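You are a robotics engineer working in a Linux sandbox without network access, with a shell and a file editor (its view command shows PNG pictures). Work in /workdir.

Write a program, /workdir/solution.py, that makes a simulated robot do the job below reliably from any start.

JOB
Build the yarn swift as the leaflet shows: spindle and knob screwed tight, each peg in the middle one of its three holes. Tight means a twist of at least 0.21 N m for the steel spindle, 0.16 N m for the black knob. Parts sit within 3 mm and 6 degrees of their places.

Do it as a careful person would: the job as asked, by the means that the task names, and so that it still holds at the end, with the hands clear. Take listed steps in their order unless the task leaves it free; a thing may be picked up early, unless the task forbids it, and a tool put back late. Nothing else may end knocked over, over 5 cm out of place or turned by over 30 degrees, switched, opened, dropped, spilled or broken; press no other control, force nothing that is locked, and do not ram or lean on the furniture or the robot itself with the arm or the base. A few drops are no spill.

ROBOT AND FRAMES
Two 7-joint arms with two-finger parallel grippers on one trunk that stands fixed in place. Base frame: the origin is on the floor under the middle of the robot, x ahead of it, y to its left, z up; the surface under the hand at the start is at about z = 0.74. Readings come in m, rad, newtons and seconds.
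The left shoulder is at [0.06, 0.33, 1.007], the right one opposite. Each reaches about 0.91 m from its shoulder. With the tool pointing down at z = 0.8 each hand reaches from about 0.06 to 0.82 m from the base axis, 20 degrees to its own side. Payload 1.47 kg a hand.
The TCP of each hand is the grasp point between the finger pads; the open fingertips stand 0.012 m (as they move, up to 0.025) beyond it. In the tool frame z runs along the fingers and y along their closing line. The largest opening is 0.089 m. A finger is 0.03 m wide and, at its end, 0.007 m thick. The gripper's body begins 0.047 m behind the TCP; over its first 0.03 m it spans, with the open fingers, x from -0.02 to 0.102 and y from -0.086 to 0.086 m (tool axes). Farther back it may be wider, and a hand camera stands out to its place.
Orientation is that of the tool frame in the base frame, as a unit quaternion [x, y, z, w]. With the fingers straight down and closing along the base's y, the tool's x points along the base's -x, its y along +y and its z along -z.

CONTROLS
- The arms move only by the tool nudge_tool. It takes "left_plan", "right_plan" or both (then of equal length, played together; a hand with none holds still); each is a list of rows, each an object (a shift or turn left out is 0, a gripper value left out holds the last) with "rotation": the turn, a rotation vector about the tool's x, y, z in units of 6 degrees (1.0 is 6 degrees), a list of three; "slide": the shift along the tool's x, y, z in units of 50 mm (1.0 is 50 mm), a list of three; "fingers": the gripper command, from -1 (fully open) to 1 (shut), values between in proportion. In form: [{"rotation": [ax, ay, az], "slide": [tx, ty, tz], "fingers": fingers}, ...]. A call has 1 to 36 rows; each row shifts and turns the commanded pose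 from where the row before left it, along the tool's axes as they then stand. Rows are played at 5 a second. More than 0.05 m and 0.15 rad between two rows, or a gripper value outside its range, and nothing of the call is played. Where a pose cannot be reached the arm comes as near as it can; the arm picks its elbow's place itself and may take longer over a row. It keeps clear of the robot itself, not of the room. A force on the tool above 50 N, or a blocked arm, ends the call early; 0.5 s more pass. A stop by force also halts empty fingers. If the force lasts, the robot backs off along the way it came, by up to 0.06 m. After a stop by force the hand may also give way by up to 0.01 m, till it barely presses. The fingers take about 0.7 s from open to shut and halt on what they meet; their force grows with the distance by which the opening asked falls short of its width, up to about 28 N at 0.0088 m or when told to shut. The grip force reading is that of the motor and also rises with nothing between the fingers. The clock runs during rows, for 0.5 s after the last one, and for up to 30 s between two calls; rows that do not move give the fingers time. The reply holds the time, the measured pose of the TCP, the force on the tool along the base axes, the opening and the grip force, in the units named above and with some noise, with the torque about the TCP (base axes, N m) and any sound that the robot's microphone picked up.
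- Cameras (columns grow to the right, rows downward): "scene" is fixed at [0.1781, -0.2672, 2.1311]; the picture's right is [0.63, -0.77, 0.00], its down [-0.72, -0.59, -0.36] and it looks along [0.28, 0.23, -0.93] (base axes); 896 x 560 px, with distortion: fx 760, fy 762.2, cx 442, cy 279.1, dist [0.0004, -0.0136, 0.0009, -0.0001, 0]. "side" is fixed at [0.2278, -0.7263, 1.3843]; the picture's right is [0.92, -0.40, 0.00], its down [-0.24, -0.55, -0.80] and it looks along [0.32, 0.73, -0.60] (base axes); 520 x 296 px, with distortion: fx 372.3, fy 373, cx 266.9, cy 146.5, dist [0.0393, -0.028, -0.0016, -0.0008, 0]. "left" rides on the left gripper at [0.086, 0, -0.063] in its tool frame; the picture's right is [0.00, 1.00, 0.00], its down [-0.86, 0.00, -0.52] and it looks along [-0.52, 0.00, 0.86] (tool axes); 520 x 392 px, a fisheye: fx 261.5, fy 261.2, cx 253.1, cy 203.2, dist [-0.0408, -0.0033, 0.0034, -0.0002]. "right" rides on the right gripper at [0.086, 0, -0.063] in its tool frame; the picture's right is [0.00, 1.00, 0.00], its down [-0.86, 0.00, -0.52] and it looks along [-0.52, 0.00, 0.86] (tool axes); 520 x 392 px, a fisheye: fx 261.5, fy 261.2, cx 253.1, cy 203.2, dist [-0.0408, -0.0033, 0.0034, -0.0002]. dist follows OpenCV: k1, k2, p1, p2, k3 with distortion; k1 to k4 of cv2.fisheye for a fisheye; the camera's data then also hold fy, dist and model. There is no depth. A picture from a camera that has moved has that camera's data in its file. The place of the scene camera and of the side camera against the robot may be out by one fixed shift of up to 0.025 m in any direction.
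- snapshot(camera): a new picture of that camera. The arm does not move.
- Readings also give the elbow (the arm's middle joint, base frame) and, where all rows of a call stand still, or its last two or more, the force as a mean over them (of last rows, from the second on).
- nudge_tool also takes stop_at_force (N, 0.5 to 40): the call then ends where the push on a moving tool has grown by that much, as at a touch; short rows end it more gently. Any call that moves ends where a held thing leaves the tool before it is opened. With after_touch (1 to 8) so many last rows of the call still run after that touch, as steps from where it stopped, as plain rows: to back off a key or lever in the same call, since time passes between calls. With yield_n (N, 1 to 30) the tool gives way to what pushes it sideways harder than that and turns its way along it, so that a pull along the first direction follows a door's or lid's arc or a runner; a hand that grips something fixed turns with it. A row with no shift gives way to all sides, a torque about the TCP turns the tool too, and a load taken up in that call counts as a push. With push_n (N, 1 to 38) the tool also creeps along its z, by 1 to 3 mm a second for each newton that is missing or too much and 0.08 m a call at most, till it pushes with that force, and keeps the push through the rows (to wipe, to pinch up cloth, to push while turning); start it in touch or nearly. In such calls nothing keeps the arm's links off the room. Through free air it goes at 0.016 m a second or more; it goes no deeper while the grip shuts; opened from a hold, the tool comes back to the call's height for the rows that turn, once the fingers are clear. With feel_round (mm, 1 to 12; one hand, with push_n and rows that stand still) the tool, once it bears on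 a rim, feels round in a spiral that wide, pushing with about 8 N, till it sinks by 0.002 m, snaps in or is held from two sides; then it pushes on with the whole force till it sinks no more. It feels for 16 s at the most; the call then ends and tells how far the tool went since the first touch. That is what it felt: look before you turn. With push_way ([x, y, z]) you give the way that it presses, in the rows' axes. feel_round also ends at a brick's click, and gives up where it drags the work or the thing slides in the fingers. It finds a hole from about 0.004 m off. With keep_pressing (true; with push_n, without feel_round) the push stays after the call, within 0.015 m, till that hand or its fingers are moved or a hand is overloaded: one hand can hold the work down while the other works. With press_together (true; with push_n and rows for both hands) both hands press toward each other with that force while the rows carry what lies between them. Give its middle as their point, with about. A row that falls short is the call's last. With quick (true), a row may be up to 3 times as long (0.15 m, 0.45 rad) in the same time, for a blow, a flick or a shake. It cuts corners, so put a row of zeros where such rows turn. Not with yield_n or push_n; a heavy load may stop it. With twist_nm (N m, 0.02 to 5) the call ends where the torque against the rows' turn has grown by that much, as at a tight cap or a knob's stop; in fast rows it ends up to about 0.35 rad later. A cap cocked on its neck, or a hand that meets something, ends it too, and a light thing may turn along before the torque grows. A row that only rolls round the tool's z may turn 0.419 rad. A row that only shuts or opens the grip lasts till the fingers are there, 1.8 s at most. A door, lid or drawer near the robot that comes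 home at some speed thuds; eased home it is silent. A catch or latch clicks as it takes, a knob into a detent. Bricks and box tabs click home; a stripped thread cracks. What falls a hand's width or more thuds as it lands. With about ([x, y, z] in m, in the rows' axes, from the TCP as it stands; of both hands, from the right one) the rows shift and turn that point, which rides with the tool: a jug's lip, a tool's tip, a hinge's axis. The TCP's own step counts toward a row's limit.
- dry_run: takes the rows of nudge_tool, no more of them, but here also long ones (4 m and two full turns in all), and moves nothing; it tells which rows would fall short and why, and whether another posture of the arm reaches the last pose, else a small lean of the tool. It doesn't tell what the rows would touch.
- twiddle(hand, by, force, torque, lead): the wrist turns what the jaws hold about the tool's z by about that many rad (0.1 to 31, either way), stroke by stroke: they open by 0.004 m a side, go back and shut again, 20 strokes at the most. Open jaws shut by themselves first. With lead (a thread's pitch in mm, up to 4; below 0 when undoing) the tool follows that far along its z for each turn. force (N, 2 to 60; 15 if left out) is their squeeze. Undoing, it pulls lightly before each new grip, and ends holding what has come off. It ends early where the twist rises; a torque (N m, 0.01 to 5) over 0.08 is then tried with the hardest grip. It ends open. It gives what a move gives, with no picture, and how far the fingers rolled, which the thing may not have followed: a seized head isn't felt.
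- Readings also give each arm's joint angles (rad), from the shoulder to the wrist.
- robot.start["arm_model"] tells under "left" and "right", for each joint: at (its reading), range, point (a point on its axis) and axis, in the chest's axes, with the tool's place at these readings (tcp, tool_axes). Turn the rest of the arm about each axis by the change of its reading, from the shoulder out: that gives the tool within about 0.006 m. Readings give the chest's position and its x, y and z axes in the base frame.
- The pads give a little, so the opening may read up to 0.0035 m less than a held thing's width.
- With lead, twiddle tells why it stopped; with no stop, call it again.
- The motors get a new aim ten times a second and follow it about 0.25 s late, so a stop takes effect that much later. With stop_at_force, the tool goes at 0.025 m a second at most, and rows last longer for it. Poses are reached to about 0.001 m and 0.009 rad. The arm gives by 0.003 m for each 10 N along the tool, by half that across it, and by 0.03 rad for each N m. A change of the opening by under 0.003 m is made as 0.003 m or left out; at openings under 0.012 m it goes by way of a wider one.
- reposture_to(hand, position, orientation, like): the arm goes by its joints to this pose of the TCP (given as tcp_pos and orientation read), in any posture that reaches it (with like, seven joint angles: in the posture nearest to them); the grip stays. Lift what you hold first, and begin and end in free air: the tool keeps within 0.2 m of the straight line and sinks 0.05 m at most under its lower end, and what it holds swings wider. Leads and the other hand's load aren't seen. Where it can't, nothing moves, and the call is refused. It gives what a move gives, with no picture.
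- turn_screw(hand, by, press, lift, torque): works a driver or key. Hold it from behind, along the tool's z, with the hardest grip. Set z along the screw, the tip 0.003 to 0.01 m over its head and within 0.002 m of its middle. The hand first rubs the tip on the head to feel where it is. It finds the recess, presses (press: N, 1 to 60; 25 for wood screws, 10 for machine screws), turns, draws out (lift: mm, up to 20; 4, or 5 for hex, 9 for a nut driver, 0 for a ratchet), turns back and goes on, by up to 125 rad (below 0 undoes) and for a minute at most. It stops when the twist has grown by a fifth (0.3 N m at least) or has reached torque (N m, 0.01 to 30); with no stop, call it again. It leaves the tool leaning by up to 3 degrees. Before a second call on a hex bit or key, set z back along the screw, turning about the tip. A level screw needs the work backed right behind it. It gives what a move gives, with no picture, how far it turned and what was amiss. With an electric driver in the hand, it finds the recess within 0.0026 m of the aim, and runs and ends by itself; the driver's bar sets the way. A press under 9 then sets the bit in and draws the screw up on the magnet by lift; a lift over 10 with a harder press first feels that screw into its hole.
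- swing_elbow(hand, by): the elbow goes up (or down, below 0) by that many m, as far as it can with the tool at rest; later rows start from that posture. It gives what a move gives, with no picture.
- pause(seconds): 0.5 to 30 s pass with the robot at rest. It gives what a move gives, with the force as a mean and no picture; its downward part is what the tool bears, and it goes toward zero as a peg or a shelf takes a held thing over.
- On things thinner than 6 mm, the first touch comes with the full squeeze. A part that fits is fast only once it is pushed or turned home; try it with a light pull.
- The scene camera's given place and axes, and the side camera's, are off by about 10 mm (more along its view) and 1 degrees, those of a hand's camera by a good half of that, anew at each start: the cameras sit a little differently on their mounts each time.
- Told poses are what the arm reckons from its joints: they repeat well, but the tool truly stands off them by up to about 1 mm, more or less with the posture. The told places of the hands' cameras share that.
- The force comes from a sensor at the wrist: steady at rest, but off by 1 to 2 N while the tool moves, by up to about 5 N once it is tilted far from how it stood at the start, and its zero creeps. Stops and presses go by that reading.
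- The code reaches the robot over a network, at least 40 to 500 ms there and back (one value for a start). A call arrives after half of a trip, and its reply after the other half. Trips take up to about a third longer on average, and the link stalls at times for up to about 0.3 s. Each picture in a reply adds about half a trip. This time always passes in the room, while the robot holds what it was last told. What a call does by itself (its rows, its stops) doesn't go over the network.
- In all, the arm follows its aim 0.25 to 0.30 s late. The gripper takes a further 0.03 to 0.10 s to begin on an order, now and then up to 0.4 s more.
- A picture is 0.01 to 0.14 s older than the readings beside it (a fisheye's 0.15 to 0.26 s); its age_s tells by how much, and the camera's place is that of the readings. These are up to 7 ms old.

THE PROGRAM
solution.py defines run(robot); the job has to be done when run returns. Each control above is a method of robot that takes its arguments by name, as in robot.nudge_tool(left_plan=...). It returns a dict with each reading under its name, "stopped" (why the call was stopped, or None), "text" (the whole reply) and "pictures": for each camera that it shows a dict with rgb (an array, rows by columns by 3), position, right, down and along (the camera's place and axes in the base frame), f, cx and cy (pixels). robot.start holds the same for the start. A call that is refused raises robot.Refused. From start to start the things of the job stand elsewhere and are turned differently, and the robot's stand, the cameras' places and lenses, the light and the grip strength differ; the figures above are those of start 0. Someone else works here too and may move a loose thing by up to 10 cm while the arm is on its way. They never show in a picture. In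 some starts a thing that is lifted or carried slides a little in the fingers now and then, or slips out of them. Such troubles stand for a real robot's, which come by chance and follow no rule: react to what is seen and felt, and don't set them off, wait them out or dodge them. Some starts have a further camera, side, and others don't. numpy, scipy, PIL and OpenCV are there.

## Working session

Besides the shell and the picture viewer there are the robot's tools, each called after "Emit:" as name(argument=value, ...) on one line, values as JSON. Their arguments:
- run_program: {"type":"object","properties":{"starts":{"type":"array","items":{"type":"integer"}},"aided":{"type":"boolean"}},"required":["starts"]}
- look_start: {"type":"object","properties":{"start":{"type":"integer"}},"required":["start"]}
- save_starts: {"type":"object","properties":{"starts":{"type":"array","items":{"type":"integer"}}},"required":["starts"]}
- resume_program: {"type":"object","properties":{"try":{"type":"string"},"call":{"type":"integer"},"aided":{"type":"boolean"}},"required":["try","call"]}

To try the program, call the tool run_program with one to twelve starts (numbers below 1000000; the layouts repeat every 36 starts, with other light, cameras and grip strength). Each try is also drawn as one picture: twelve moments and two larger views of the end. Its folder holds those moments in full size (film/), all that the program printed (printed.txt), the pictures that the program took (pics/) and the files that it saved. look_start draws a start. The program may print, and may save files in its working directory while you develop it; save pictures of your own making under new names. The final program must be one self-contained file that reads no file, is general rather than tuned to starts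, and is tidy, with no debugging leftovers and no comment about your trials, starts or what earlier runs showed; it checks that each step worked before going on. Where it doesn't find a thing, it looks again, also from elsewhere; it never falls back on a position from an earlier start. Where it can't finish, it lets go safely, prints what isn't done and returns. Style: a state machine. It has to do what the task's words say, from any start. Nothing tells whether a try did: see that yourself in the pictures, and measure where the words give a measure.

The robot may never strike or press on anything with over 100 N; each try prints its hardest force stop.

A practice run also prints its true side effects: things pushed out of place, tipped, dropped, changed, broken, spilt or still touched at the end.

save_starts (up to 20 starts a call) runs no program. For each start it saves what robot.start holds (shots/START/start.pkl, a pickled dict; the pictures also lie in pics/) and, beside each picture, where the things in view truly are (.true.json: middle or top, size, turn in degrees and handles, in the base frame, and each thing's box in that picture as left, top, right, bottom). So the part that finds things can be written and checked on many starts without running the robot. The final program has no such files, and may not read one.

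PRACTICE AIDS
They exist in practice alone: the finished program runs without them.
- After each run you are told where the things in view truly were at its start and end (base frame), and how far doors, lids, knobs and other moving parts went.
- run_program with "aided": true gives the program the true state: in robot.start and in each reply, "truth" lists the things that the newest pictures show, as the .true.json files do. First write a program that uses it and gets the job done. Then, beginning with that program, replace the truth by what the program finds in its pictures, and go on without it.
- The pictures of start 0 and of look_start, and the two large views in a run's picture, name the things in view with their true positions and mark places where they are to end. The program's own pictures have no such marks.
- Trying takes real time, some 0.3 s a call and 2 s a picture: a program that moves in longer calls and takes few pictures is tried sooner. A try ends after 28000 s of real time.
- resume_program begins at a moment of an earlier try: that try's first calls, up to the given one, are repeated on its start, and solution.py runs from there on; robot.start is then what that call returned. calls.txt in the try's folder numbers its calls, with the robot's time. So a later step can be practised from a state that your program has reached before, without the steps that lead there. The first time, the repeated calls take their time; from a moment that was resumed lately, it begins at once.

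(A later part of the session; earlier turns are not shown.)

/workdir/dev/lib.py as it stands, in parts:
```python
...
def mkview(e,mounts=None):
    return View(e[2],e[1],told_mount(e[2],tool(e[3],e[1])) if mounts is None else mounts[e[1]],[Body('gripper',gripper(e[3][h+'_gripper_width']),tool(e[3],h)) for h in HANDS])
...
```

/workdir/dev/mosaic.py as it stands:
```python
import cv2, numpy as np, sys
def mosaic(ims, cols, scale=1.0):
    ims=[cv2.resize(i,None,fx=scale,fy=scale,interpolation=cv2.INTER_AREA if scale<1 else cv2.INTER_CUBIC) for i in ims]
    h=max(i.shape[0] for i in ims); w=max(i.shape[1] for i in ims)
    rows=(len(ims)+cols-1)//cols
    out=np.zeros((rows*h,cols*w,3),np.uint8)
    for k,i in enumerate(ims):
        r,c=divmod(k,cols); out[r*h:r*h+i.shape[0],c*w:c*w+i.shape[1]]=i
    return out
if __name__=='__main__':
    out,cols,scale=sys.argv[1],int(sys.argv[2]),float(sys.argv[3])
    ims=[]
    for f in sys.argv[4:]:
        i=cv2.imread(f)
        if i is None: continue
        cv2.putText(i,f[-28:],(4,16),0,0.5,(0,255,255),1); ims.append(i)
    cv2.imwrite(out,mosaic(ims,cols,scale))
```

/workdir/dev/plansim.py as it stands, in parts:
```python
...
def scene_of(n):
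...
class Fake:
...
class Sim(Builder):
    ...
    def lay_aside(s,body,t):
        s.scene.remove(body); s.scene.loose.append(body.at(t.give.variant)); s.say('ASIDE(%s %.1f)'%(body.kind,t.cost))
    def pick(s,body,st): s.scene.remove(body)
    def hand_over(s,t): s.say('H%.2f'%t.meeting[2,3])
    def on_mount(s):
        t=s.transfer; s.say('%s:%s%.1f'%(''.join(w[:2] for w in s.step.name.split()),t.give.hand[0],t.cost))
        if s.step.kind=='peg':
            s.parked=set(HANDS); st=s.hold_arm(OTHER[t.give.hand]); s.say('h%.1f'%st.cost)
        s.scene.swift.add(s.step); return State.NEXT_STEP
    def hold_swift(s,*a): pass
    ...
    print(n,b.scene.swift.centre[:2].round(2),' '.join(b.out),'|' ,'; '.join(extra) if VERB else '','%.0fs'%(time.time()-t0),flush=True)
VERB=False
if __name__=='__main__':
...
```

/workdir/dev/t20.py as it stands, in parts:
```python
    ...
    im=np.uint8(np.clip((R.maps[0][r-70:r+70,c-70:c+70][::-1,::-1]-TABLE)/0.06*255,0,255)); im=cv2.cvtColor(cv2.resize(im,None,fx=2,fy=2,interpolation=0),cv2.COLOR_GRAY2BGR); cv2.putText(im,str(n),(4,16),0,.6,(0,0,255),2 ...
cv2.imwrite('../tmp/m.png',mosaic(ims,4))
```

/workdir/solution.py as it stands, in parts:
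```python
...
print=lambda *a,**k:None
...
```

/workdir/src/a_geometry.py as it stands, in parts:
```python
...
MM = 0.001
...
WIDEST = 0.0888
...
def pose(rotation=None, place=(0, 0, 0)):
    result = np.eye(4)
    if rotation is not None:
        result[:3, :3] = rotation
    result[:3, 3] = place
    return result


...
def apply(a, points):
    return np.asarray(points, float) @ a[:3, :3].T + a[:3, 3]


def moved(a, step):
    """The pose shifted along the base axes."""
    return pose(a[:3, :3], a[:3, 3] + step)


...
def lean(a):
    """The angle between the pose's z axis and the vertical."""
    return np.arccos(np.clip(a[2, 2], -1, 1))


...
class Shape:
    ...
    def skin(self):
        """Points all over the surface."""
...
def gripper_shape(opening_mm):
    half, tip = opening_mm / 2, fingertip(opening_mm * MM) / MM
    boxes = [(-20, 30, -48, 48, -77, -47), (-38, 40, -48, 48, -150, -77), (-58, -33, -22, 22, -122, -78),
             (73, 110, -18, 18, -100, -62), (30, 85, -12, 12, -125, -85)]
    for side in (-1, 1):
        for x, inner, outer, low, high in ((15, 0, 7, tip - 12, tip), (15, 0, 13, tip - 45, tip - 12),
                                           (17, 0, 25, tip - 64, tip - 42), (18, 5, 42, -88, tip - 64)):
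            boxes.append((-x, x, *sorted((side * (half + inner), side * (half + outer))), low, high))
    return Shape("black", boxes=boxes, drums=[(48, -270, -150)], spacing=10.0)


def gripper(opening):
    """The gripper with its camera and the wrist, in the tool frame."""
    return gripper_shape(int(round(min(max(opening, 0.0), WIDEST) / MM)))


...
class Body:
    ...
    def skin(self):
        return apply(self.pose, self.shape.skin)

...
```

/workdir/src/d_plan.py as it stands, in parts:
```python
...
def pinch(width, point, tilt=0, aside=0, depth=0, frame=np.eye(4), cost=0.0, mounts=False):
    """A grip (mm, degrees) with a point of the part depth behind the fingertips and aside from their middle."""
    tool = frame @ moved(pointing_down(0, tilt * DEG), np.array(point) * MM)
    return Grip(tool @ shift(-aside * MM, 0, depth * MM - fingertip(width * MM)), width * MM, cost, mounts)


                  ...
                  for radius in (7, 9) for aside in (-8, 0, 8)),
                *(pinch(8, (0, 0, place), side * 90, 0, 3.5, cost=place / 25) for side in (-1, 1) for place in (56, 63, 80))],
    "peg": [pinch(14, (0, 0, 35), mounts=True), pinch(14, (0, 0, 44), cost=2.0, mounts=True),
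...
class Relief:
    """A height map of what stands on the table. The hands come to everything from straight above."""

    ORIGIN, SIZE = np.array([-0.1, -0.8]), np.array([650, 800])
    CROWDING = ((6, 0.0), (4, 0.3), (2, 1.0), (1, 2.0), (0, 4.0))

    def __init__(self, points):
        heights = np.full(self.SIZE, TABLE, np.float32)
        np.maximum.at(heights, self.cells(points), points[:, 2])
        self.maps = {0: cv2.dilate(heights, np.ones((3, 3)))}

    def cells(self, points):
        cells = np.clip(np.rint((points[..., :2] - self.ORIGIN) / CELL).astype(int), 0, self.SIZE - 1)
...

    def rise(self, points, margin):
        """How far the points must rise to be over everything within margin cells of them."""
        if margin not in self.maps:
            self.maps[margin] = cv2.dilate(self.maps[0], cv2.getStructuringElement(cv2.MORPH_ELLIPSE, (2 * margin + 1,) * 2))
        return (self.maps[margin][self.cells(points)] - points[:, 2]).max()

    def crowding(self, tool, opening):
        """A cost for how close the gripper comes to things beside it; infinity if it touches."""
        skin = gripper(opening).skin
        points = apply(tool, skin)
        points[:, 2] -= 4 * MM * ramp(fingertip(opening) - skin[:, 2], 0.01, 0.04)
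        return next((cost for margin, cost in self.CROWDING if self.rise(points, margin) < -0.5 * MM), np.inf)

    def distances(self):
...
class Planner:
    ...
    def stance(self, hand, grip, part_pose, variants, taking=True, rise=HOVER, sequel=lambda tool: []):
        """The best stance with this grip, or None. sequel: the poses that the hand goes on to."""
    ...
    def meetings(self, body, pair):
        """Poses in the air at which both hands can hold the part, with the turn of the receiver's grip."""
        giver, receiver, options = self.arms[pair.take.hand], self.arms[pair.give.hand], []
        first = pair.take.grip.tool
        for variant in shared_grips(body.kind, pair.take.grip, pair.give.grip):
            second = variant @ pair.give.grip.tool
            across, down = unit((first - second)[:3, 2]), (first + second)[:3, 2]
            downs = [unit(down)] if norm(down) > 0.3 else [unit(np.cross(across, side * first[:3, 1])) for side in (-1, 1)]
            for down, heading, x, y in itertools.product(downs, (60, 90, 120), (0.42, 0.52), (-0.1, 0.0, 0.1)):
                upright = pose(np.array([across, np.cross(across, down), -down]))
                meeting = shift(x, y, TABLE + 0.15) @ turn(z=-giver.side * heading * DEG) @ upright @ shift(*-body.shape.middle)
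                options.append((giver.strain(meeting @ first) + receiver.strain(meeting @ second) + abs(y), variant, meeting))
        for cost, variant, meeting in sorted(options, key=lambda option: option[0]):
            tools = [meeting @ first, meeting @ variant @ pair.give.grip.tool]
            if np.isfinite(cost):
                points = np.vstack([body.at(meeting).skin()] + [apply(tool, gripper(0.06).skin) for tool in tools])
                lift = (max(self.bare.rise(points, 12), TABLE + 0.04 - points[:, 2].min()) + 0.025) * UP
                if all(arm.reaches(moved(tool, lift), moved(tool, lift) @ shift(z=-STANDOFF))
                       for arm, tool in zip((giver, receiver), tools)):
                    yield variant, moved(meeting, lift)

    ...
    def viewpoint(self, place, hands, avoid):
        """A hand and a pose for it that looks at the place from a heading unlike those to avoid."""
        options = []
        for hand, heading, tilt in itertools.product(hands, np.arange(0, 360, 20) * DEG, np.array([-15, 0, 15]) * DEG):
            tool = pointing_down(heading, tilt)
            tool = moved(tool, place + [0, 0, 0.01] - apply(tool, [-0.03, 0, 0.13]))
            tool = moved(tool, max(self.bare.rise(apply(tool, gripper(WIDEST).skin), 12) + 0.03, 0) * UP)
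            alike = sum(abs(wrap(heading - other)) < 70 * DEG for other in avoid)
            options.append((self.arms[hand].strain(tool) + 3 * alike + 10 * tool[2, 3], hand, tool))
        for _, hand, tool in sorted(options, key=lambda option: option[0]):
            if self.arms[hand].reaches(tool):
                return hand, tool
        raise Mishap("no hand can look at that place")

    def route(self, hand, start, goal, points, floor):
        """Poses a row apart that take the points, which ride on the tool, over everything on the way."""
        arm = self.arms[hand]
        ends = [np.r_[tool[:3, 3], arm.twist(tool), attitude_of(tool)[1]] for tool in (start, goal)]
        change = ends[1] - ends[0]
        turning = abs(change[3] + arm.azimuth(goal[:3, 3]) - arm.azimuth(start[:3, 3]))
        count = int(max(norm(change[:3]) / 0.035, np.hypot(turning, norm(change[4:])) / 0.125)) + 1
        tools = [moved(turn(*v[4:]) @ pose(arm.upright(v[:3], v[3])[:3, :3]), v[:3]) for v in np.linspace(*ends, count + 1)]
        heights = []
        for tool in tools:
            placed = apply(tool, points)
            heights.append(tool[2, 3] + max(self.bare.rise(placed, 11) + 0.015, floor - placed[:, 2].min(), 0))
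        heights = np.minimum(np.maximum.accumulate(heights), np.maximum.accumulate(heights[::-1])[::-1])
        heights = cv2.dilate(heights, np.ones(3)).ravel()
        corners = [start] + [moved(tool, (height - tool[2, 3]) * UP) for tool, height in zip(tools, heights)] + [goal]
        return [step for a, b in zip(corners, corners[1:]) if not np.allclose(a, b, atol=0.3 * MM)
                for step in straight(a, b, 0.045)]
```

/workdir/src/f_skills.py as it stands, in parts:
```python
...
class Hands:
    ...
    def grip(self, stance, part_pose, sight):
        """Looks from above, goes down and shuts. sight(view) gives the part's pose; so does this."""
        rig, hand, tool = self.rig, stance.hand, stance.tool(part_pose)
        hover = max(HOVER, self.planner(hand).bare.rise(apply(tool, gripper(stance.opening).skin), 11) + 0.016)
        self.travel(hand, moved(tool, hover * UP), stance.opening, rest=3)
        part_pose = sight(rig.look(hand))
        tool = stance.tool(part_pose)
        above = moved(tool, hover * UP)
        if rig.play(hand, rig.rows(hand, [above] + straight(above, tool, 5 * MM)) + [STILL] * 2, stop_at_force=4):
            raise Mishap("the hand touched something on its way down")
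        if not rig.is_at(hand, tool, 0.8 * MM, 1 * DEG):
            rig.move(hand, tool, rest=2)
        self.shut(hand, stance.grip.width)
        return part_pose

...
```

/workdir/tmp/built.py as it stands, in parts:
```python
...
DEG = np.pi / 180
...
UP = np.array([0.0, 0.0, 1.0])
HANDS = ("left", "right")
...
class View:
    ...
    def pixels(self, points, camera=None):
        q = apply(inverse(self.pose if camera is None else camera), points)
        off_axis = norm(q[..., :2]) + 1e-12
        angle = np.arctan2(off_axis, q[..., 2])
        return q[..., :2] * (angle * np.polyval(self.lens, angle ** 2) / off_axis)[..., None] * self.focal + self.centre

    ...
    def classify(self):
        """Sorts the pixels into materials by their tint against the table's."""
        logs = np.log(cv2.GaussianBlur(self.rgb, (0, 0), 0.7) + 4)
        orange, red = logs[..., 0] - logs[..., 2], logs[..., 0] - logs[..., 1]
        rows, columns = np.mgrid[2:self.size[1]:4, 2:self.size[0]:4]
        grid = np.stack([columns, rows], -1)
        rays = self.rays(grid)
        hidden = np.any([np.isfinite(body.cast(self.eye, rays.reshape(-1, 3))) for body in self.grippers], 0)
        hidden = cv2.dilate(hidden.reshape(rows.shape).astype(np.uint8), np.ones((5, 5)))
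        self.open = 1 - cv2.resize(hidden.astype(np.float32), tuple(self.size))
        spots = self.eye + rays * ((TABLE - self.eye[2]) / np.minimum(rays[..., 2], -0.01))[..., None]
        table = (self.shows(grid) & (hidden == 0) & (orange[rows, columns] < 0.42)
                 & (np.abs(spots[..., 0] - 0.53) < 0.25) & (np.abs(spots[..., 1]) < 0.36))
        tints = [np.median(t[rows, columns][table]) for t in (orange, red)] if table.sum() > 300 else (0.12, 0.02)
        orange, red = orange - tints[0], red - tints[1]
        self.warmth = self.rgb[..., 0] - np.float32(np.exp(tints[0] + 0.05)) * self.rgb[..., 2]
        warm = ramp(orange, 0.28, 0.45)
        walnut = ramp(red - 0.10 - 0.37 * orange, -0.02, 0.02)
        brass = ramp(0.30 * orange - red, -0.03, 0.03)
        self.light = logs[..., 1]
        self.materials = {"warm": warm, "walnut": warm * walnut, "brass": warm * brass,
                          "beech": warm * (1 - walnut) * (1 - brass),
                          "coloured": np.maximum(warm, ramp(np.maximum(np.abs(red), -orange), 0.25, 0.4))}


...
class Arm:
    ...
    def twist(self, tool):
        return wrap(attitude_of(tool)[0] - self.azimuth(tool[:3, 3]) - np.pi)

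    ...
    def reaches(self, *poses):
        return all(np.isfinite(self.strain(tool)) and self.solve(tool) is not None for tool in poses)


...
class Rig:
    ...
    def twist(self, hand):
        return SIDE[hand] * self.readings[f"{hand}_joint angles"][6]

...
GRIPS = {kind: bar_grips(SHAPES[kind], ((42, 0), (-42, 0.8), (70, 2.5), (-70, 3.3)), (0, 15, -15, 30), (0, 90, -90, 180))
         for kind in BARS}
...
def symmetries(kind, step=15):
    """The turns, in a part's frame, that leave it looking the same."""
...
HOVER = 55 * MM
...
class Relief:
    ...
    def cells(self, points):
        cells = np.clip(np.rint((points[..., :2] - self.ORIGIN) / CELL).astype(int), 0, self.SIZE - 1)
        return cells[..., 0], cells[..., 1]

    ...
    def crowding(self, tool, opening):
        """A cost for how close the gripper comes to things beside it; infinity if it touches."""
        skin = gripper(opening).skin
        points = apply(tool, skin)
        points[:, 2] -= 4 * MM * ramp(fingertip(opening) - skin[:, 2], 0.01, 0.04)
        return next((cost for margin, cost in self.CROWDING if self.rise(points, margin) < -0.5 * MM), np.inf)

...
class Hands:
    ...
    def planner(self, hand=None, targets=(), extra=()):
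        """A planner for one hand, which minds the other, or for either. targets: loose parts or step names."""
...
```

```bash
cd /workdir/dev && cat > t21.py <<'EOF'
from plansim import *
for n in (2,8,34):
    b=Sim(Fake(n)); b.parked=set(HANDS); sc=b.scene=scene_of(n); sp=[x for x in sc.loose if x.kind=='spindle'][0]
    P=b.planner(targets=[sp]); arm=b.rig.arms['left']; print(n)
    for k,g in enumerate(GRIPS['spindle'][2:]):
        best=None
        for v in symmetries('spindle'):
            t=sp.pose@v@g.tool
            if np.pi-lean(t)>40*DEG: continue
            pts=apply(t,gripper(g.width+.008).skin); d=P.full.maps[0][P.full.cells(pts)]-pts[:,2]; j=d.argmax()
            r=(d[j]*1000,np.degrees(np.pi-lean(t)),np.degrees(arm.twist(t)),gripper(g.width+.008).skin[j]*1000,P.bare.crowding(t,g.width),P.full.crowding(t,g.width+.008),arm.reaches(t,moved(t,HOVER*UP)))
            if best is None or r[0]-100*r[-1]<best[0]-100*best[-1]: best=r
        if k not in(0,2,3,5,9,11): print('  ',k,'w%d'%(g.width*1000),' '.join(map(built._fmt,best)))
EOF
python3 t21.py
```

```text
2
   1 w29 17.80 8.50 110.95 [15.0 -26.0 24.0] inf inf True
   4 w29 17.80 8.50 -69.05 [-15.0 26.0 24.0] inf inf True
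   6 w16 8.24 8.50 -158.97 [-7.5 12.0 24.9] inf inf False
   7 w16 8.24 8.50 -159.19 [0.0 12.0 24.9] 1.00 inf False
   8 w16 8.24 8.50 -159.42 [7.5 12.0 24.9] 1.00 inf False
   10 w16 6.27 8.50 -159.22 [0.0 12.0 24.9] 1.00 inf False
   12 w8 17.48 8.50 108.91 [-15.0 -8.0 25.0] 2.00 inf True
   13 w8 9.31 8.50 108.38 [15.0 -21.0 13.0] 4.00 inf True
   14 w8 11.83 8.50 107.08 [15.0 -21.0 13.0] 4.00 inf True
   15 w8 17.48 8.50 -71.09 [15.0 8.0 25.0] 2.00 inf True
   16 w8 9.31 8.50 -71.62 [-15.0 21.0 13.0] 4.00 inf True
   17 w8 11.83 8.50 -72.92 [-15.0 21.0 13.0] 4.00 inf True
8
   1 w29 17.80 8.50 132.26 [15.0 -19.0 24.0] inf inf True
   4 w29 17.80 8.50 -47.74 [-15.0 19.0 24.0] inf inf True
   6 w16 6.81 8.50 -137.42 [0.0 12.0 24.9] inf inf True
   7 w16 6.81 8.50 -137.86 [7.5 12.0 24.9] inf inf True
   8 w16 6.81 8.50 -138.29 [15.0 12.0 24.9] 4.00 inf True
   10 w16 4.83 8.50 -137.87 [7.5 12.0 24.9] inf inf True
   12 w8 19.04 8.50 130.60 [7.5 -15.0 25.0] inf inf True
   13 w8 15.68 17.19 128.75 [-7.5 -8.0 25.0] inf inf True
   14 w8 7.39 8.50 129.07 [-15.0 -21.0 13.0] 4.00 inf True
   15 w8 19.04 8.50 -49.40 [-7.5 15.0 25.0] inf inf True
   16 w8 15.68 17.19 -51.25 [7.5 8.0 25.0] inf inf True
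   17 w8 7.39 8.50 -50.93 [15.0 21.0 13.0] 4.00 inf True
34
   1 w29 7.96 8.50 150.73 [7.5 -19.0 24.0] 4.00 inf True
   4 w29 93.87 31.07 -26.34 [110.0 -18.0 -62.0] inf inf True
   6 w16 8.24 8.50 -118.80 [-7.5 12.0 24.9] 4.00 inf True
   7 w16 8.24 8.50 -119.35 [0.0 12.0 24.9] 4.00 inf True
   8 w16 7.91 8.50 -119.89 [18.0 -54.0 -39.1] inf inf True
   10 w16 0.99 17.19 -117.63 [-9.0 -54.0 -39.1] inf inf True
   12 w8 17.88 8.50 149.66 [-15.0 8.0 25.0] 0.00 inf True
   13 w8 3.20 8.50 149.38 [7.5 -8.0 25.0] 0.00 inf True
   14 w8 5.47 8.50 148.67 [-7.5 8.0 25.0] 0.00 inf True
   15 w8 29.40 31.07 -27.30 [110.0 -18.0 -62.0] inf inf True
   16 w8 15.14 31.07 -27.58 [110.0 -18.0 -62.0] inf inf True
   17 w8 5.47 8.50 -31.33 [7.5 -8.0 25.0] inf inf True
```

```bash
cd /workdir/dev && cat > t22.py <<'EOF'
from lib import *
L=pickle.load(open('/workdir/runs/005_start3/log.pkl','rb'))
ims=[]
for e in L:
    if e[0] in('hand','got'):
        v=mkview(e); o=v.grippers[1-HANDS.index(e[1])]
        im=cv2.resize(np.uint8(255*(v.rgb[...,::-1]/255)**0.5),None,fx=2,fy=2,interpolation=cv2.INTER_CUBIC)
        for box in o.shape.boxes[5:]:
            c=np.array(list(itertools.product(*box)))
            for i in range(8):
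                for j in (1,2,4):
                    if i&j==0:
                        p=v.pixels(apply(o.pose,np.linspace(c[i],c[i|j],6)))
                        cv2.polylines(im,[np.int32((p+.5)*2)],False,(0,255,0),1)
        ims.append(im)
print(len(ims))
cv2.imwrite('../tmp/m.png',mosaic([ims[0],ims[4]],2,0.8))
EOF
python3 t22.py
```

```text
6
```

View /workdir/tmp/m.png

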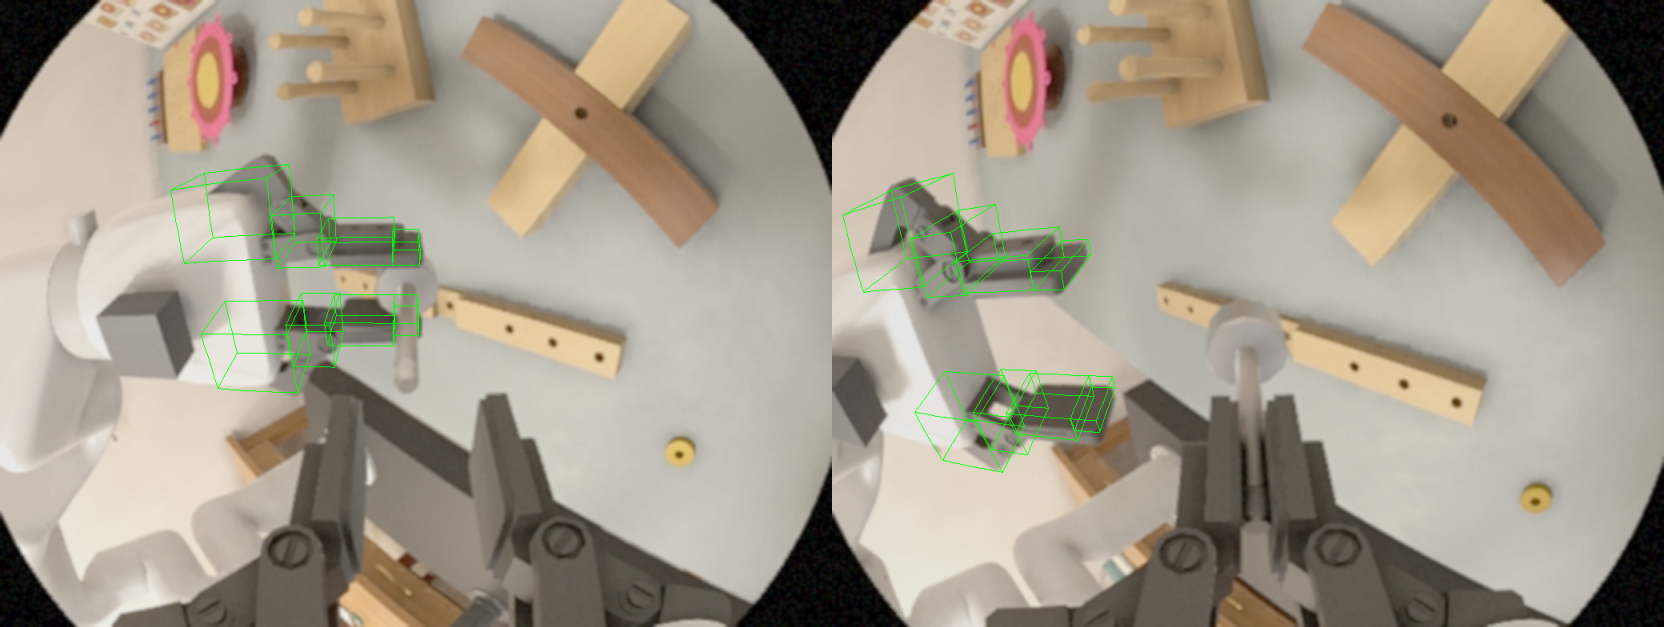

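```bash
cd /workdir && python3 - <<'EOF'
p='/workdir/src/d_plan.py'; s=open(p).read()
s=s.replace("CROWDING = ((6, 0.0), (4, 0.3), (2, 1.0), (1, 2.0), (0, 4.0))","CROWDING = ((0, 8.0), (1, 4.0), (2, 2.0), (3, 1.0), (5, 0.3), (7, 0.0))")
s=s.replace("self.maps = {0: cv2.dilate(heights, np.ones((3, 3)))}","self.maps = {0: cv2.morphologyEx(heights, cv2.MORPH_CLOSE, np.ones((4, 4)), anchor=(-1, -1))}")
s=s.replace("np.ones((4, 4)), anchor=(-1, -1))","np.ones((5, 5)))")
s=s.replace('''        return next((cost for margin, cost in self.CROWDING if self.rise(points, margin) < -0.5 * MM), np.inf)
''','''        cells, crowding = self.cells(points), np.inf
        for margin, cost in self.CROWDING:
            if (self.widened(margin)[cells] > points[:, 2] - 0.5 * MM).any():
                break
            crowding = cost
        return crowding
''')
s=s.replace('''    def rise(self, points, margin):
        """How far the points must rise to be over everything within margin cells of them."""
        if margin not in self.maps:
            self.maps[margin] = cv2.dilate(self.maps[0], cv2.getStructuringElement(cv2.MORPH_ELLIPSE, (2 * margin + 1,) * 2))
        return (self.maps[margin][self.cells(points)] - points[:, 2]).max()
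''','''    def widened(self, margin):
        if margin not in self.maps:
            self.maps[margin] = cv2.dilate(self.maps[0], cv2.getStructuringElement(cv2.MORPH_ELLIPSE, (2 * margin + 1,) * 2))
        return self.maps[margin]

    def rise(self, points, margin=12):
        """How far the points must rise to be over everything within margin cells of them."""
        return (self.widened(margin)[self.cells(points)] - points[:, 2]).max()
''')
s=s.replace("self.bare.rise(points, 12)","self.bare.rise(points)").replace("gripper(WIDEST).skin), 12)","gripper(WIDEST).skin))").replace("self.bare.rise(placed, 11)","self.bare.rise(placed)")
s=s.replace('''*(pinch(8, (0, 0, place), side * 90, 0, 3.5, cost=place / 25) for side in (-1, 1) for place in (56, 63, 80))],''',
'''*(pinch(8, (0, 0, place), side * 98, 0, 3.0, cost=1 + abs(place - 35) / 30)
                  for side in (-1, 1) for place in (1, 57, 64, 80, 95)),
                *(pinch(8, (0, 0, place), side * 82, 0, 3.0, cost=1 + abs(place - 35) / 30)
                  for side in (-1, 1) for place in (1, 57, 64, 80, 95))],''')
s=s.replace('''*(pinch(8, (0, 0, place), side * 98, 0, 3.0, cost=1 + abs(place - 35) / 30)
                  for side in (-1, 1) for place in (1, 57, 64, 80, 95)),
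                *(pinch(8, (0, 0, place), side * 82, 0, 3.0, cost=1 + abs(place - 35) / 30)
                  for side in (-1, 1) for place in (1, 57, 64, 80, 95))],''','''*(pinch(8, (0, 0, place), side * 98, 0, 3.0, cost=1 + abs(place - 35) / 30)
                  for side in (-1, 1) for place in (1, 58, 68, 80, 95))],''')
open(p,'w').write(s)
p='/workdir/src/f_skills.py'; s=open(p).read()
s=s.replace("gripper(stance.opening).skin), 11)","gripper(stance.opening).skin))")
open(p,'w').write(s)
p='/workdir/src/a_geometry.py'; s=open(p).read()
s=s.replace('''        for x, inner, outer, low, high in ((15, 0, 7, tip - 12, tip), (15, 0, 13, tip - 45, tip - 12),''','''        for x, inner, outer, low, high in ((15, 0, 7, tip - 12, tip), (15, 0, 12, tip - 45, tip - 12),''')
open(p,'w').write(s)
EOF
cd dev; sed -i 's/    def pick(s,body,st): s.scene.remove(body)/    def pick(s,body,st):\n        s.scene.remove(body)\n        if body.kind=="spindle": s.say("g%d o%d c%.1f"%(GRIPS["spindle"].index(st.grip),st.opening*1000,st.cost))/' plansim.py
sed -i "s/s.say('ASIDE(%s %.1f)'%(body.kind,t.cost))/s.say('ASIDE(%s %.1f g%d)'%(body.kind,t.cost,GRIPS[body.kind].index(t.take.grip)))/" plansim.py
sed -i "s/        s.scene.swift.add(s.step); return State.NEXT_STEP/        s.scene.swift.add(s.step); return State.DONE if s.step.name==STOP else State.NEXT_STEP/; s/^VERB=False/VERB=False; import os; STOP=os.environ.get('STOP')/" plansim.py
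STOP=spindle OMP_NUM_THREADS=1 python3 plansim.py 2 8 11 14 20 25 30 34 7 12 22 33 23 | sed -E 's/ [a-z]+:[lr][0-3]\.[0-9]//g' | cut -c1-220
```

```text
2 [ 0.49 -0.05] ASIDE(beech arm 1.9 g0) ASIDE(walnut arm 1.7 g0) g19 o20 c6.0 H0.83 sp:r11.1 |  2s
8 [ 0.45 -0.1 ] ASIDE(ring 2.6 g0) ASIDE(walnut arm 3.3 g16) g14 o30 c7.7 H0.82 sp:r12.5 |  2s
11 [ 0.52 -0.03] ASIDE(spacer 2.2 g0) ASIDE(walnut arm 1.8 g0) g19 o16 c10.0 H0.87 sp:r15.1 |  2s
walnut foot: there is no way to grip the walnut foot
Not done
14 [ 0.52 -0.05] ASIDE(spacer 2.1 g0) |  2s
20 [ 0.48 -0.07] ASIDE(walnut arm 2.1 g0) wafo:l4.2 g19 o38 c2.9 H0.83 sp:r7.8 |  1s
25 [ 0.52 -0.1 ] ASIDE(walnut arm 2.5 g0) g19 o38 c2.8 H0.83 sp:r7.9 |  1s
30 [ 0.55 -0.06] ASIDE(walnut arm 2.6 g0) g8 o38 c3.4 H0.81 sp:r8.8 |  1s
34 [ 0.48 -0.05] ASIDE(ring 1.9 g0) ASIDE(walnut arm 2.3 g0) g5 o51 c9.7 H0.81 sp:r13.1 |  1s
7 [ 0.51 -0.11] ASIDE(walnut arm 2.6 g0) wafo:r4.0 g0 o38 c3.6 sp:l6.6 |  1s
12 [ 0.52 -0.03] g0 o38 c3.0 sp:l6.3 |  0s
22 [0.5  0.01] ASIDE(walnut arm 2.3 g0) g0 o38 c2.3 sp:l5.6 |  1s
33 [ 0.55 -0.02] ASIDE(ring 2.8 g0) ASIDE(ring 2.6 g0) ASIDE(walnut arm 2.2 g0) wafo:r4.0 g0 o38 c3.2 sp:l6.5 |  1s
23 [ 0.52 -0.1 ] ASIDE(walnut arm 2.7 g0) g4 o45 c5.3 H0.81 sp:r8.8 |  2s
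```

```bash
cd /workdir && wc -l src/*.py dev/*.py && ls runs | tail -20 && cat src/a_geometry.py
```

```text
   307 src/a_geometry.py
   480 src/b_vision.py
   175 src/c_arms.py
   292 src/d_plan.py
   155 src/e_scene.py
   276 src/f_skills.py
   290 src/g_machine.py
    48 dev/ba1.py
    14 dev/build.py
    21 dev/cam.py
    22 dev/colstat.py
    15 dev/crop.py
    98 dev/devtail.py
    29 dev/expA.py
    19 dev/expB.py
    23 dev/expC.py
    62 dev/explib.py
   116 dev/head.py
   153 dev/head2.py
    24 dev/kin.py
    19 dev/layouts.py
    25 dev/lib.py
    44 dev/meas.py
    17 dev/mosaic.py
    23 dev/ov1.py
    63 dev/plansim.py
     8 dev/showlog.py
     1 dev/startmodel.py
     8 dev/t1.py
    12 dev/t10.py
    29 dev/t11.py
     9 dev/t12.py
    17 dev/t2.py
     9 dev/t20.py
    13 dev/t21.py
    17 dev/t22.py
    19 dev/t3.py
    12 dev/t4.py
     6 dev/t5.py
    26 dev/t6.py
     7 dev/t7.py
    16 dev/t8.py
    10 dev/t9.py
     8 dev/truth.py
  3037 total
006_start3
007_start3
008_start3
009_start3
010_start3
011_start3
012_start3
013_start3
014_start0
014_start11
014_start12
014_start2
014_start20
014_start22
014_start25
014_start31
014_start33
014_start34
014_start7
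014_start8
"""Builds the yarn swift: feet, spindle, spacer, rings, arms, knob and pegs, in the leaflet's order.

The hand cameras are calibrated on the parts themselves and every part is located by fitting its
outline. Grasps and paths are checked against a model of the table top. A state machine runs the
steps; each step looks before it grips, checks its result, and is taken up again after a mishap.
"""
import itertools
from collections import Counter
from dataclasses import dataclass
from enum import Enum, auto
from functools import cached_property, lru_cache

import cv2
import numpy as np
from scipy.spatial import cKDTree
from scipy.spatial.transform import Rotation

MM = 0.001
DEG = np.pi / 180
TABLE = 0.740
UP = np.array([0.0, 0.0, 1.0])
HANDS = ("left", "right")
SIDE = {"left": 1.0, "right": -1.0}
OTHER = {"left": "right", "right": "left"}
WIDEST = 0.0888
PITCH = 1.25 * MM


# ---------------------------------------------------------------------------------------------
# Poses (4 x 4 matrices)
# ---------------------------------------------------------------------------------------------

def pose(rotation=None, place=(0, 0, 0)):
    result = np.eye(4)
    if rotation is not None:
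        result[:3, :3] = rotation
    result[:3, 3] = place
    return result


def shift(x=0.0, y=0.0, z=0.0):
    return pose(place=(x, y, z))


def turn(x=0.0, y=0.0, z=0.0):
    """The pose that turns by the rotation vector (x, y, z)."""
    return pose(cv2.Rodrigues(np.array([x, y, z], float))[0])


def inverse(a):
    return pose(a[:3, :3].T, -a[:3, :3].T @ a[:3, 3])


def apply(a, points):
    return np.asarray(points, float) @ a[:3, :3].T + a[:3, 3]


def moved(a, step):
    """The pose shifted along the base axes."""
    return pose(a[:3, :3], a[:3, 3] + step)


def turned_about(a, centre, angle):
    """The pose turned about the upright line through centre."""
    return shift(*centre) @ turn(z=angle) @ shift(*-np.asarray(centre)) @ a


def rotation_between(a, b):
    """The rotation vector from pose a to pose b, in the axes of a."""
    return Rotation.from_matrix(a[:3, :3].T @ b[:3, :3]).as_rotvec()


def norm(v):
    return np.linalg.norm(v, axis=-1)


def unit(v):
    return v / (norm(v)[..., None] + 1e-12)


def level(angle):
    return np.array([np.cos(angle), np.sin(angle), 0.0])


def bearing(v):
    return np.arctan2(v[1], v[0])


def wrap(angle, period=2 * np.pi):
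    return (angle + period / 2) % period - period / 2


def lean(a):
    """The angle between the pose's z axis and the vertical."""
    return np.arccos(np.clip(a[2, 2], -1, 1))


def pointing_down(heading, tilt=0.0):
    """A tool pose whose camera looks along heading, its fingers tilted that way by tilt."""
    return turn(z=heading) @ turn(y=np.pi - tilt)


# ---------------------------------------------------------------------------------------------
# Shapes
# ---------------------------------------------------------------------------------------------

class Shape:
    """A union of boxes (x0, x1, y0, y1, z0, z1) and drums about z (radius, z0, z1), given in mm.

    Holes (x, y, z, radius, facing) are rims on faces that look up (1) or down (-1) along z.
    """

    def __init__(self, material, boxes=(), drums=(), holes=(), spacing=4.0):
        self.material = material
        self.boxes = np.array(boxes, float).reshape(-1, 3, 2) * MM
        self.drums = np.array(drums, float).reshape(-1, 3) * MM
        self.holes = np.array(holes, float).reshape(-1, 5) * [MM, MM, MM, MM, 1]
        self.spacing = spacing * MM
        self.hulls = [np.array(list(itertools.product(*box))) for box in self.boxes]
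        self.hulls += [np.vstack([self.circle(r, z, 16)[0] for z in ends]) for r, *ends in self.drums]
        self.corners = np.vstack(self.hulls)
        self.middle = (self.corners.min(0) + self.corners.max(0)) / 2
        self.radius = norm(self.corners - self.middle).max()

    @staticmethod
    def circle(radius, z, count):
        """Points on a circle about the z axis, and their tangents."""
        a = (np.arange(count) + 0.5) * 2 * np.pi / count
        return (np.c_[radius * np.cos(a), radius * np.sin(a), np.full(count, z)],
                np.c_[-np.sin(a), np.cos(a), np.zeros(count)])

    def steps(self, low, high, margin=0.0):
        return np.linspace(low + margin, high - margin, int((high - low) / self.spacing) + 2)

    @cached_property
    def skin(self):
        """Points all over the surface."""
        points = [np.array(np.meshgrid(*[self.steps(*span) for span in box])).reshape(3, -1).T
                  for box in self.boxes]
        points += [self.circle(radius, z, 20)[0] for r, *ends in self.drums
                   for z in self.steps(*ends) for radius in (r, r / 2)]
        points = np.vstack(points)
        return points[self.distance(points) > -0.2 * MM]

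    @cached_property
    def edges(self):
        """Points on the sharp edges, their tangents, and which way a hole's rim faces (else 0)."""
        found = []
        for box, axis in itertools.product(self.boxes, range(3)):
            spans = [self.steps(*span, 1.5 * MM) if k == axis else span for k, span in enumerate(box)]
            points = np.array(np.meshgrid(*spans)).reshape(3, -1).T
            found.append((points, np.tile(np.eye(3)[axis], (len(points), 1)), 0))
        for radius, *ends in self.drums:
            found += [(*self.circle(radius, z, int(8 + radius / (0.6 * MM))), 0) for z in ends]
        for x, y, z, radius, facing in self.holes:
            points, tangents = self.circle(radius, z, 16)
            found.append((points + [x, y, 0], tangents, facing))
        return (np.vstack([f[0] for f in found]), np.vstack([f[1] for f in found]),
                np.concatenate([np.full(len(f[0]), f[2]) for f in found]))

    def flanks(self, eye):
        """Points on the lines where the drums turn away from an eye."""
        points = [np.zeros((0, 3))]
        for radius, *ends in self.drums:
            if norm(eye[:2]) > 1.05 * radius:
                for side in (-1, 1):
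                    rim = radius * level(bearing(eye) + side * np.arccos(radius / norm(eye[:2])))
                    points.append(rim + np.outer(self.steps(*ends, 1.0 * MM), UP))
        return np.vstack(points)

    def distance(self, points):
        """The signed distance of each point from the shape."""
        best = np.full(len(points), np.inf)
        excess = [np.abs(points - box.mean(1)) - np.diff(box).T / 2 for box in self.boxes]
        excess += [np.c_[norm(points[:, :2]) - r, np.abs(points[:, 2] - (a + b) / 2) - (b - a) / 2]
                   for r, a, b in self.drums]
        for e in excess:
            best = np.minimum(best, norm(np.maximum(e, 0)) + np.minimum(e.max(1), 0))
        return best

    def cast(self, eye, rays):
        """How far along each ray the shape is hit; infinity for a miss."""
        rays = np.where(np.abs(rays) < 1e-9, 1e-9, rays)
        spans = []
        for box in self.boxes:
            a, b = (box[:, 0] - eye) / rays, (box[:, 1] - eye) / rays
            spans.append((np.minimum(a, b).max(1), np.maximum(a, b).min(1)))
        for radius, low, high in self.drums:
            flat = (rays[:, :2] ** 2).sum(1)
            centre = -(rays[:, :2] @ eye[:2]) / flat
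            square = centre ** 2 - (eye[:2] @ eye[:2] - radius ** 2) / flat
            half = np.where(square > 0, np.sqrt(np.abs(square)), -1.0)
            a, b = (low - eye[2]) / rays[:, 2], (high - eye[2]) / rays[:, 2]
            spans.append((np.maximum(centre - half, np.minimum(a, b)),
                          np.minimum(centre + half, np.maximum(a, b))))
        return np.min([np.where((near < far) & (near > 0), near, np.inf) for near, far in spans], 0)


def bar(material, length, width, height, notch_up, hole_places, hole_radius):
    """A bar with a half-lap notch in its middle."""
    x, y, gap = length / 2, width / 2, width / 2 + 0.5
    bridge = (0, height / 2) if notch_up else (height / 2, height)
    holes = [(0, 0, bridge[1], hole_radius, 1), (0, 0, bridge[0], hole_radius, -1)]
    for place, side in itertools.product(hole_places, (-1, 1)):
        holes += [(side * place, 0, height, hole_radius, 1), (side * place, 0, 0, hole_radius, -1)]
    return Shape(material, holes=holes, spacing=5.0, boxes=[
        (-x, -gap, -y, y, 0, height), (gap, x, -y, y, 0, height), (-gap, gap, -y, y, *bridge)])


def sleeve(material, radius, height):
    return Shape(material, drums=[(radius, 0, height)], holes=[(0, 0, height, 4.2, 1), (0, 0, 0, 4.2, -1)])


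# Each part's origin is the middle of its underside as it sits in the finished swift.
SHAPES = {
    "beech foot": bar("beech", 200, 38, 26, True, (), 4.35),
    "walnut foot": bar("walnut", 200, 38, 26, False, (), 4.35),
    "beech arm": bar("beech", 330, 28, 18, True, (70, 110, 150), 4.2),
    "walnut arm": bar("walnut", 330, 28, 18, False, (70, 110, 150), 4.2),
    "spacer": sleeve("walnut", 14, 26),
    "ring": sleeve("brass", 13.5, 8),
    "spindle": Shape("steel", drums=[(3.8, 0, 21), (15, 21, 37), (4, 37, 108)], spacing=3.0),
    "knob": Shape("black", drums=[(10, 0, 6), (14.6, 6, 20)]),
    "peg": Shape("beech", drums=[(3.9, 0, 15), (7, 15, 86), (8.2, 86, 90.5), (5.8, 90.5, 93.5)]),
    "block": Shape("beech", boxes=[(-82.5, 82.5, -47.5, 47.5, 0, 26)], holes=[(55, 0, 26, 4.55, 1)], spacing=5.0),
    "leaflet": Shape("paper", boxes=[(0, 3, -210, 210, 0, 282)], spacing=5.5),
}
LEAFLET_LEAN = 20 * DEG
PEG_SOCKETS = [np.array([x, y, 11]) * MM for x in (-50, 0) for y in (-25, 25)]
PEG_RADIUS = 110 * MM
FINGERTIPS = Shape("black", spacing=1.5, boxes=[
    (-x, x, *sorted((side * inner, side * outer)), -22, tip) for side in (-1, 1)
    for x, inner, outer, tip in ((14.2, 44.4, 46.4, 10.8), (15, 46.4, 52, 10.7))])


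def fingertip(opening):
    """How far the fingertips stand beyond the TCP; the fingers swing on links."""
    return np.sqrt(0.055 ** 2 - (0.035465 - (WIDEST - opening) / 2) ** 2) - 0.030039


@lru_cache(maxsize=None)
def gripper_shape(opening_mm):
    half, tip = opening_mm / 2, fingertip(opening_mm * MM) / MM
    boxes = [(-20, 30, -48, 48, -77, -47), (-38, 40, -48, 48, -150, -77), (-58, -33, -22, 22, -122, -78),
             (73, 110, -18, 18, -100, -62), (30, 85, -12, 12, -125, -85)]
    for side in (-1, 1):
        for x, inner, outer, low, high in ((15, 0, 7, tip - 12, tip), (15, 0, 12, tip - 45, tip - 12),
                                           (17, 0, 25, tip - 64, tip - 42), (18, 5, 42, -88, tip - 64)):
            boxes.append((-x, x, *sorted((side * (half + inner), side * (half + outer))), low, high))
    return Shape("black", boxes=boxes, drums=[(48, -270, -150)], spacing=10.0)


def gripper(opening):
    """The gripper with its camera and the wrist, in the tool frame."""
    return gripper_shape(int(round(min(max(opening, 0.0), WIDEST) / MM)))


@dataclass(eq=False)
class Body:
    """A shape at a pose. A part's kind is its key in SHAPES."""
    kind: str
    shape: Shape
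    pose: np.ndarray

    @property
    def place(self):
        return self.pose[:3, 3]

    @property
    def middle(self):
        return apply(self.pose, self.shape.middle)

    def at(self, new_pose):
        return Body(self.kind, self.shape, new_pose)

    def skin(self):
        return apply(self.pose, self.shape.skin)

    def distance(self, points):
        return self.shape.distance(apply(inverse(self.pose), points))

    def cast(self, eye, rays):
        return self.shape.cast(apply(inverse(self.pose), eye), rays @ self.pose[:3, :3])


def part(kind, part_pose):
    return Body(kind, SHAPES[kind], part_pose)


def resting(kind, attitude):
    """The pose of a part that lies in that attitude, its middle over the origin, on z = 0."""
    shape = SHAPES[kind]
    middle = apply(attitude, shape.middle)
    return shift(-middle[0], -middle[1], -apply(attitude, shape.corners)[:, 2].min()) @ attitude


# The ways in which each part can lie; the first is the usual one.
BAR_ATTITUDES = [np.eye(4), turn(x=np.pi), turn(x=np.pi / 2)]
ATTITUDES = {kind: BAR_ATTITUDES for kind in SHAPES if kind.endswith(("foot", "arm"))}
ATTITUDES.update({
    "spacer": [np.eye(4), turn(y=np.pi / 2)],
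    "ring": [np.eye(4), turn(y=np.pi / 2)],
    "knob": [np.eye(4), turn(y=np.pi), turn(y=np.pi / 2)],
    "spindle": [turn(y=98.5 * DEG), np.eye(4)],
    "peg": [turn(y=88.8 * DEG)],
    "block": [np.eye(4)],
})
```

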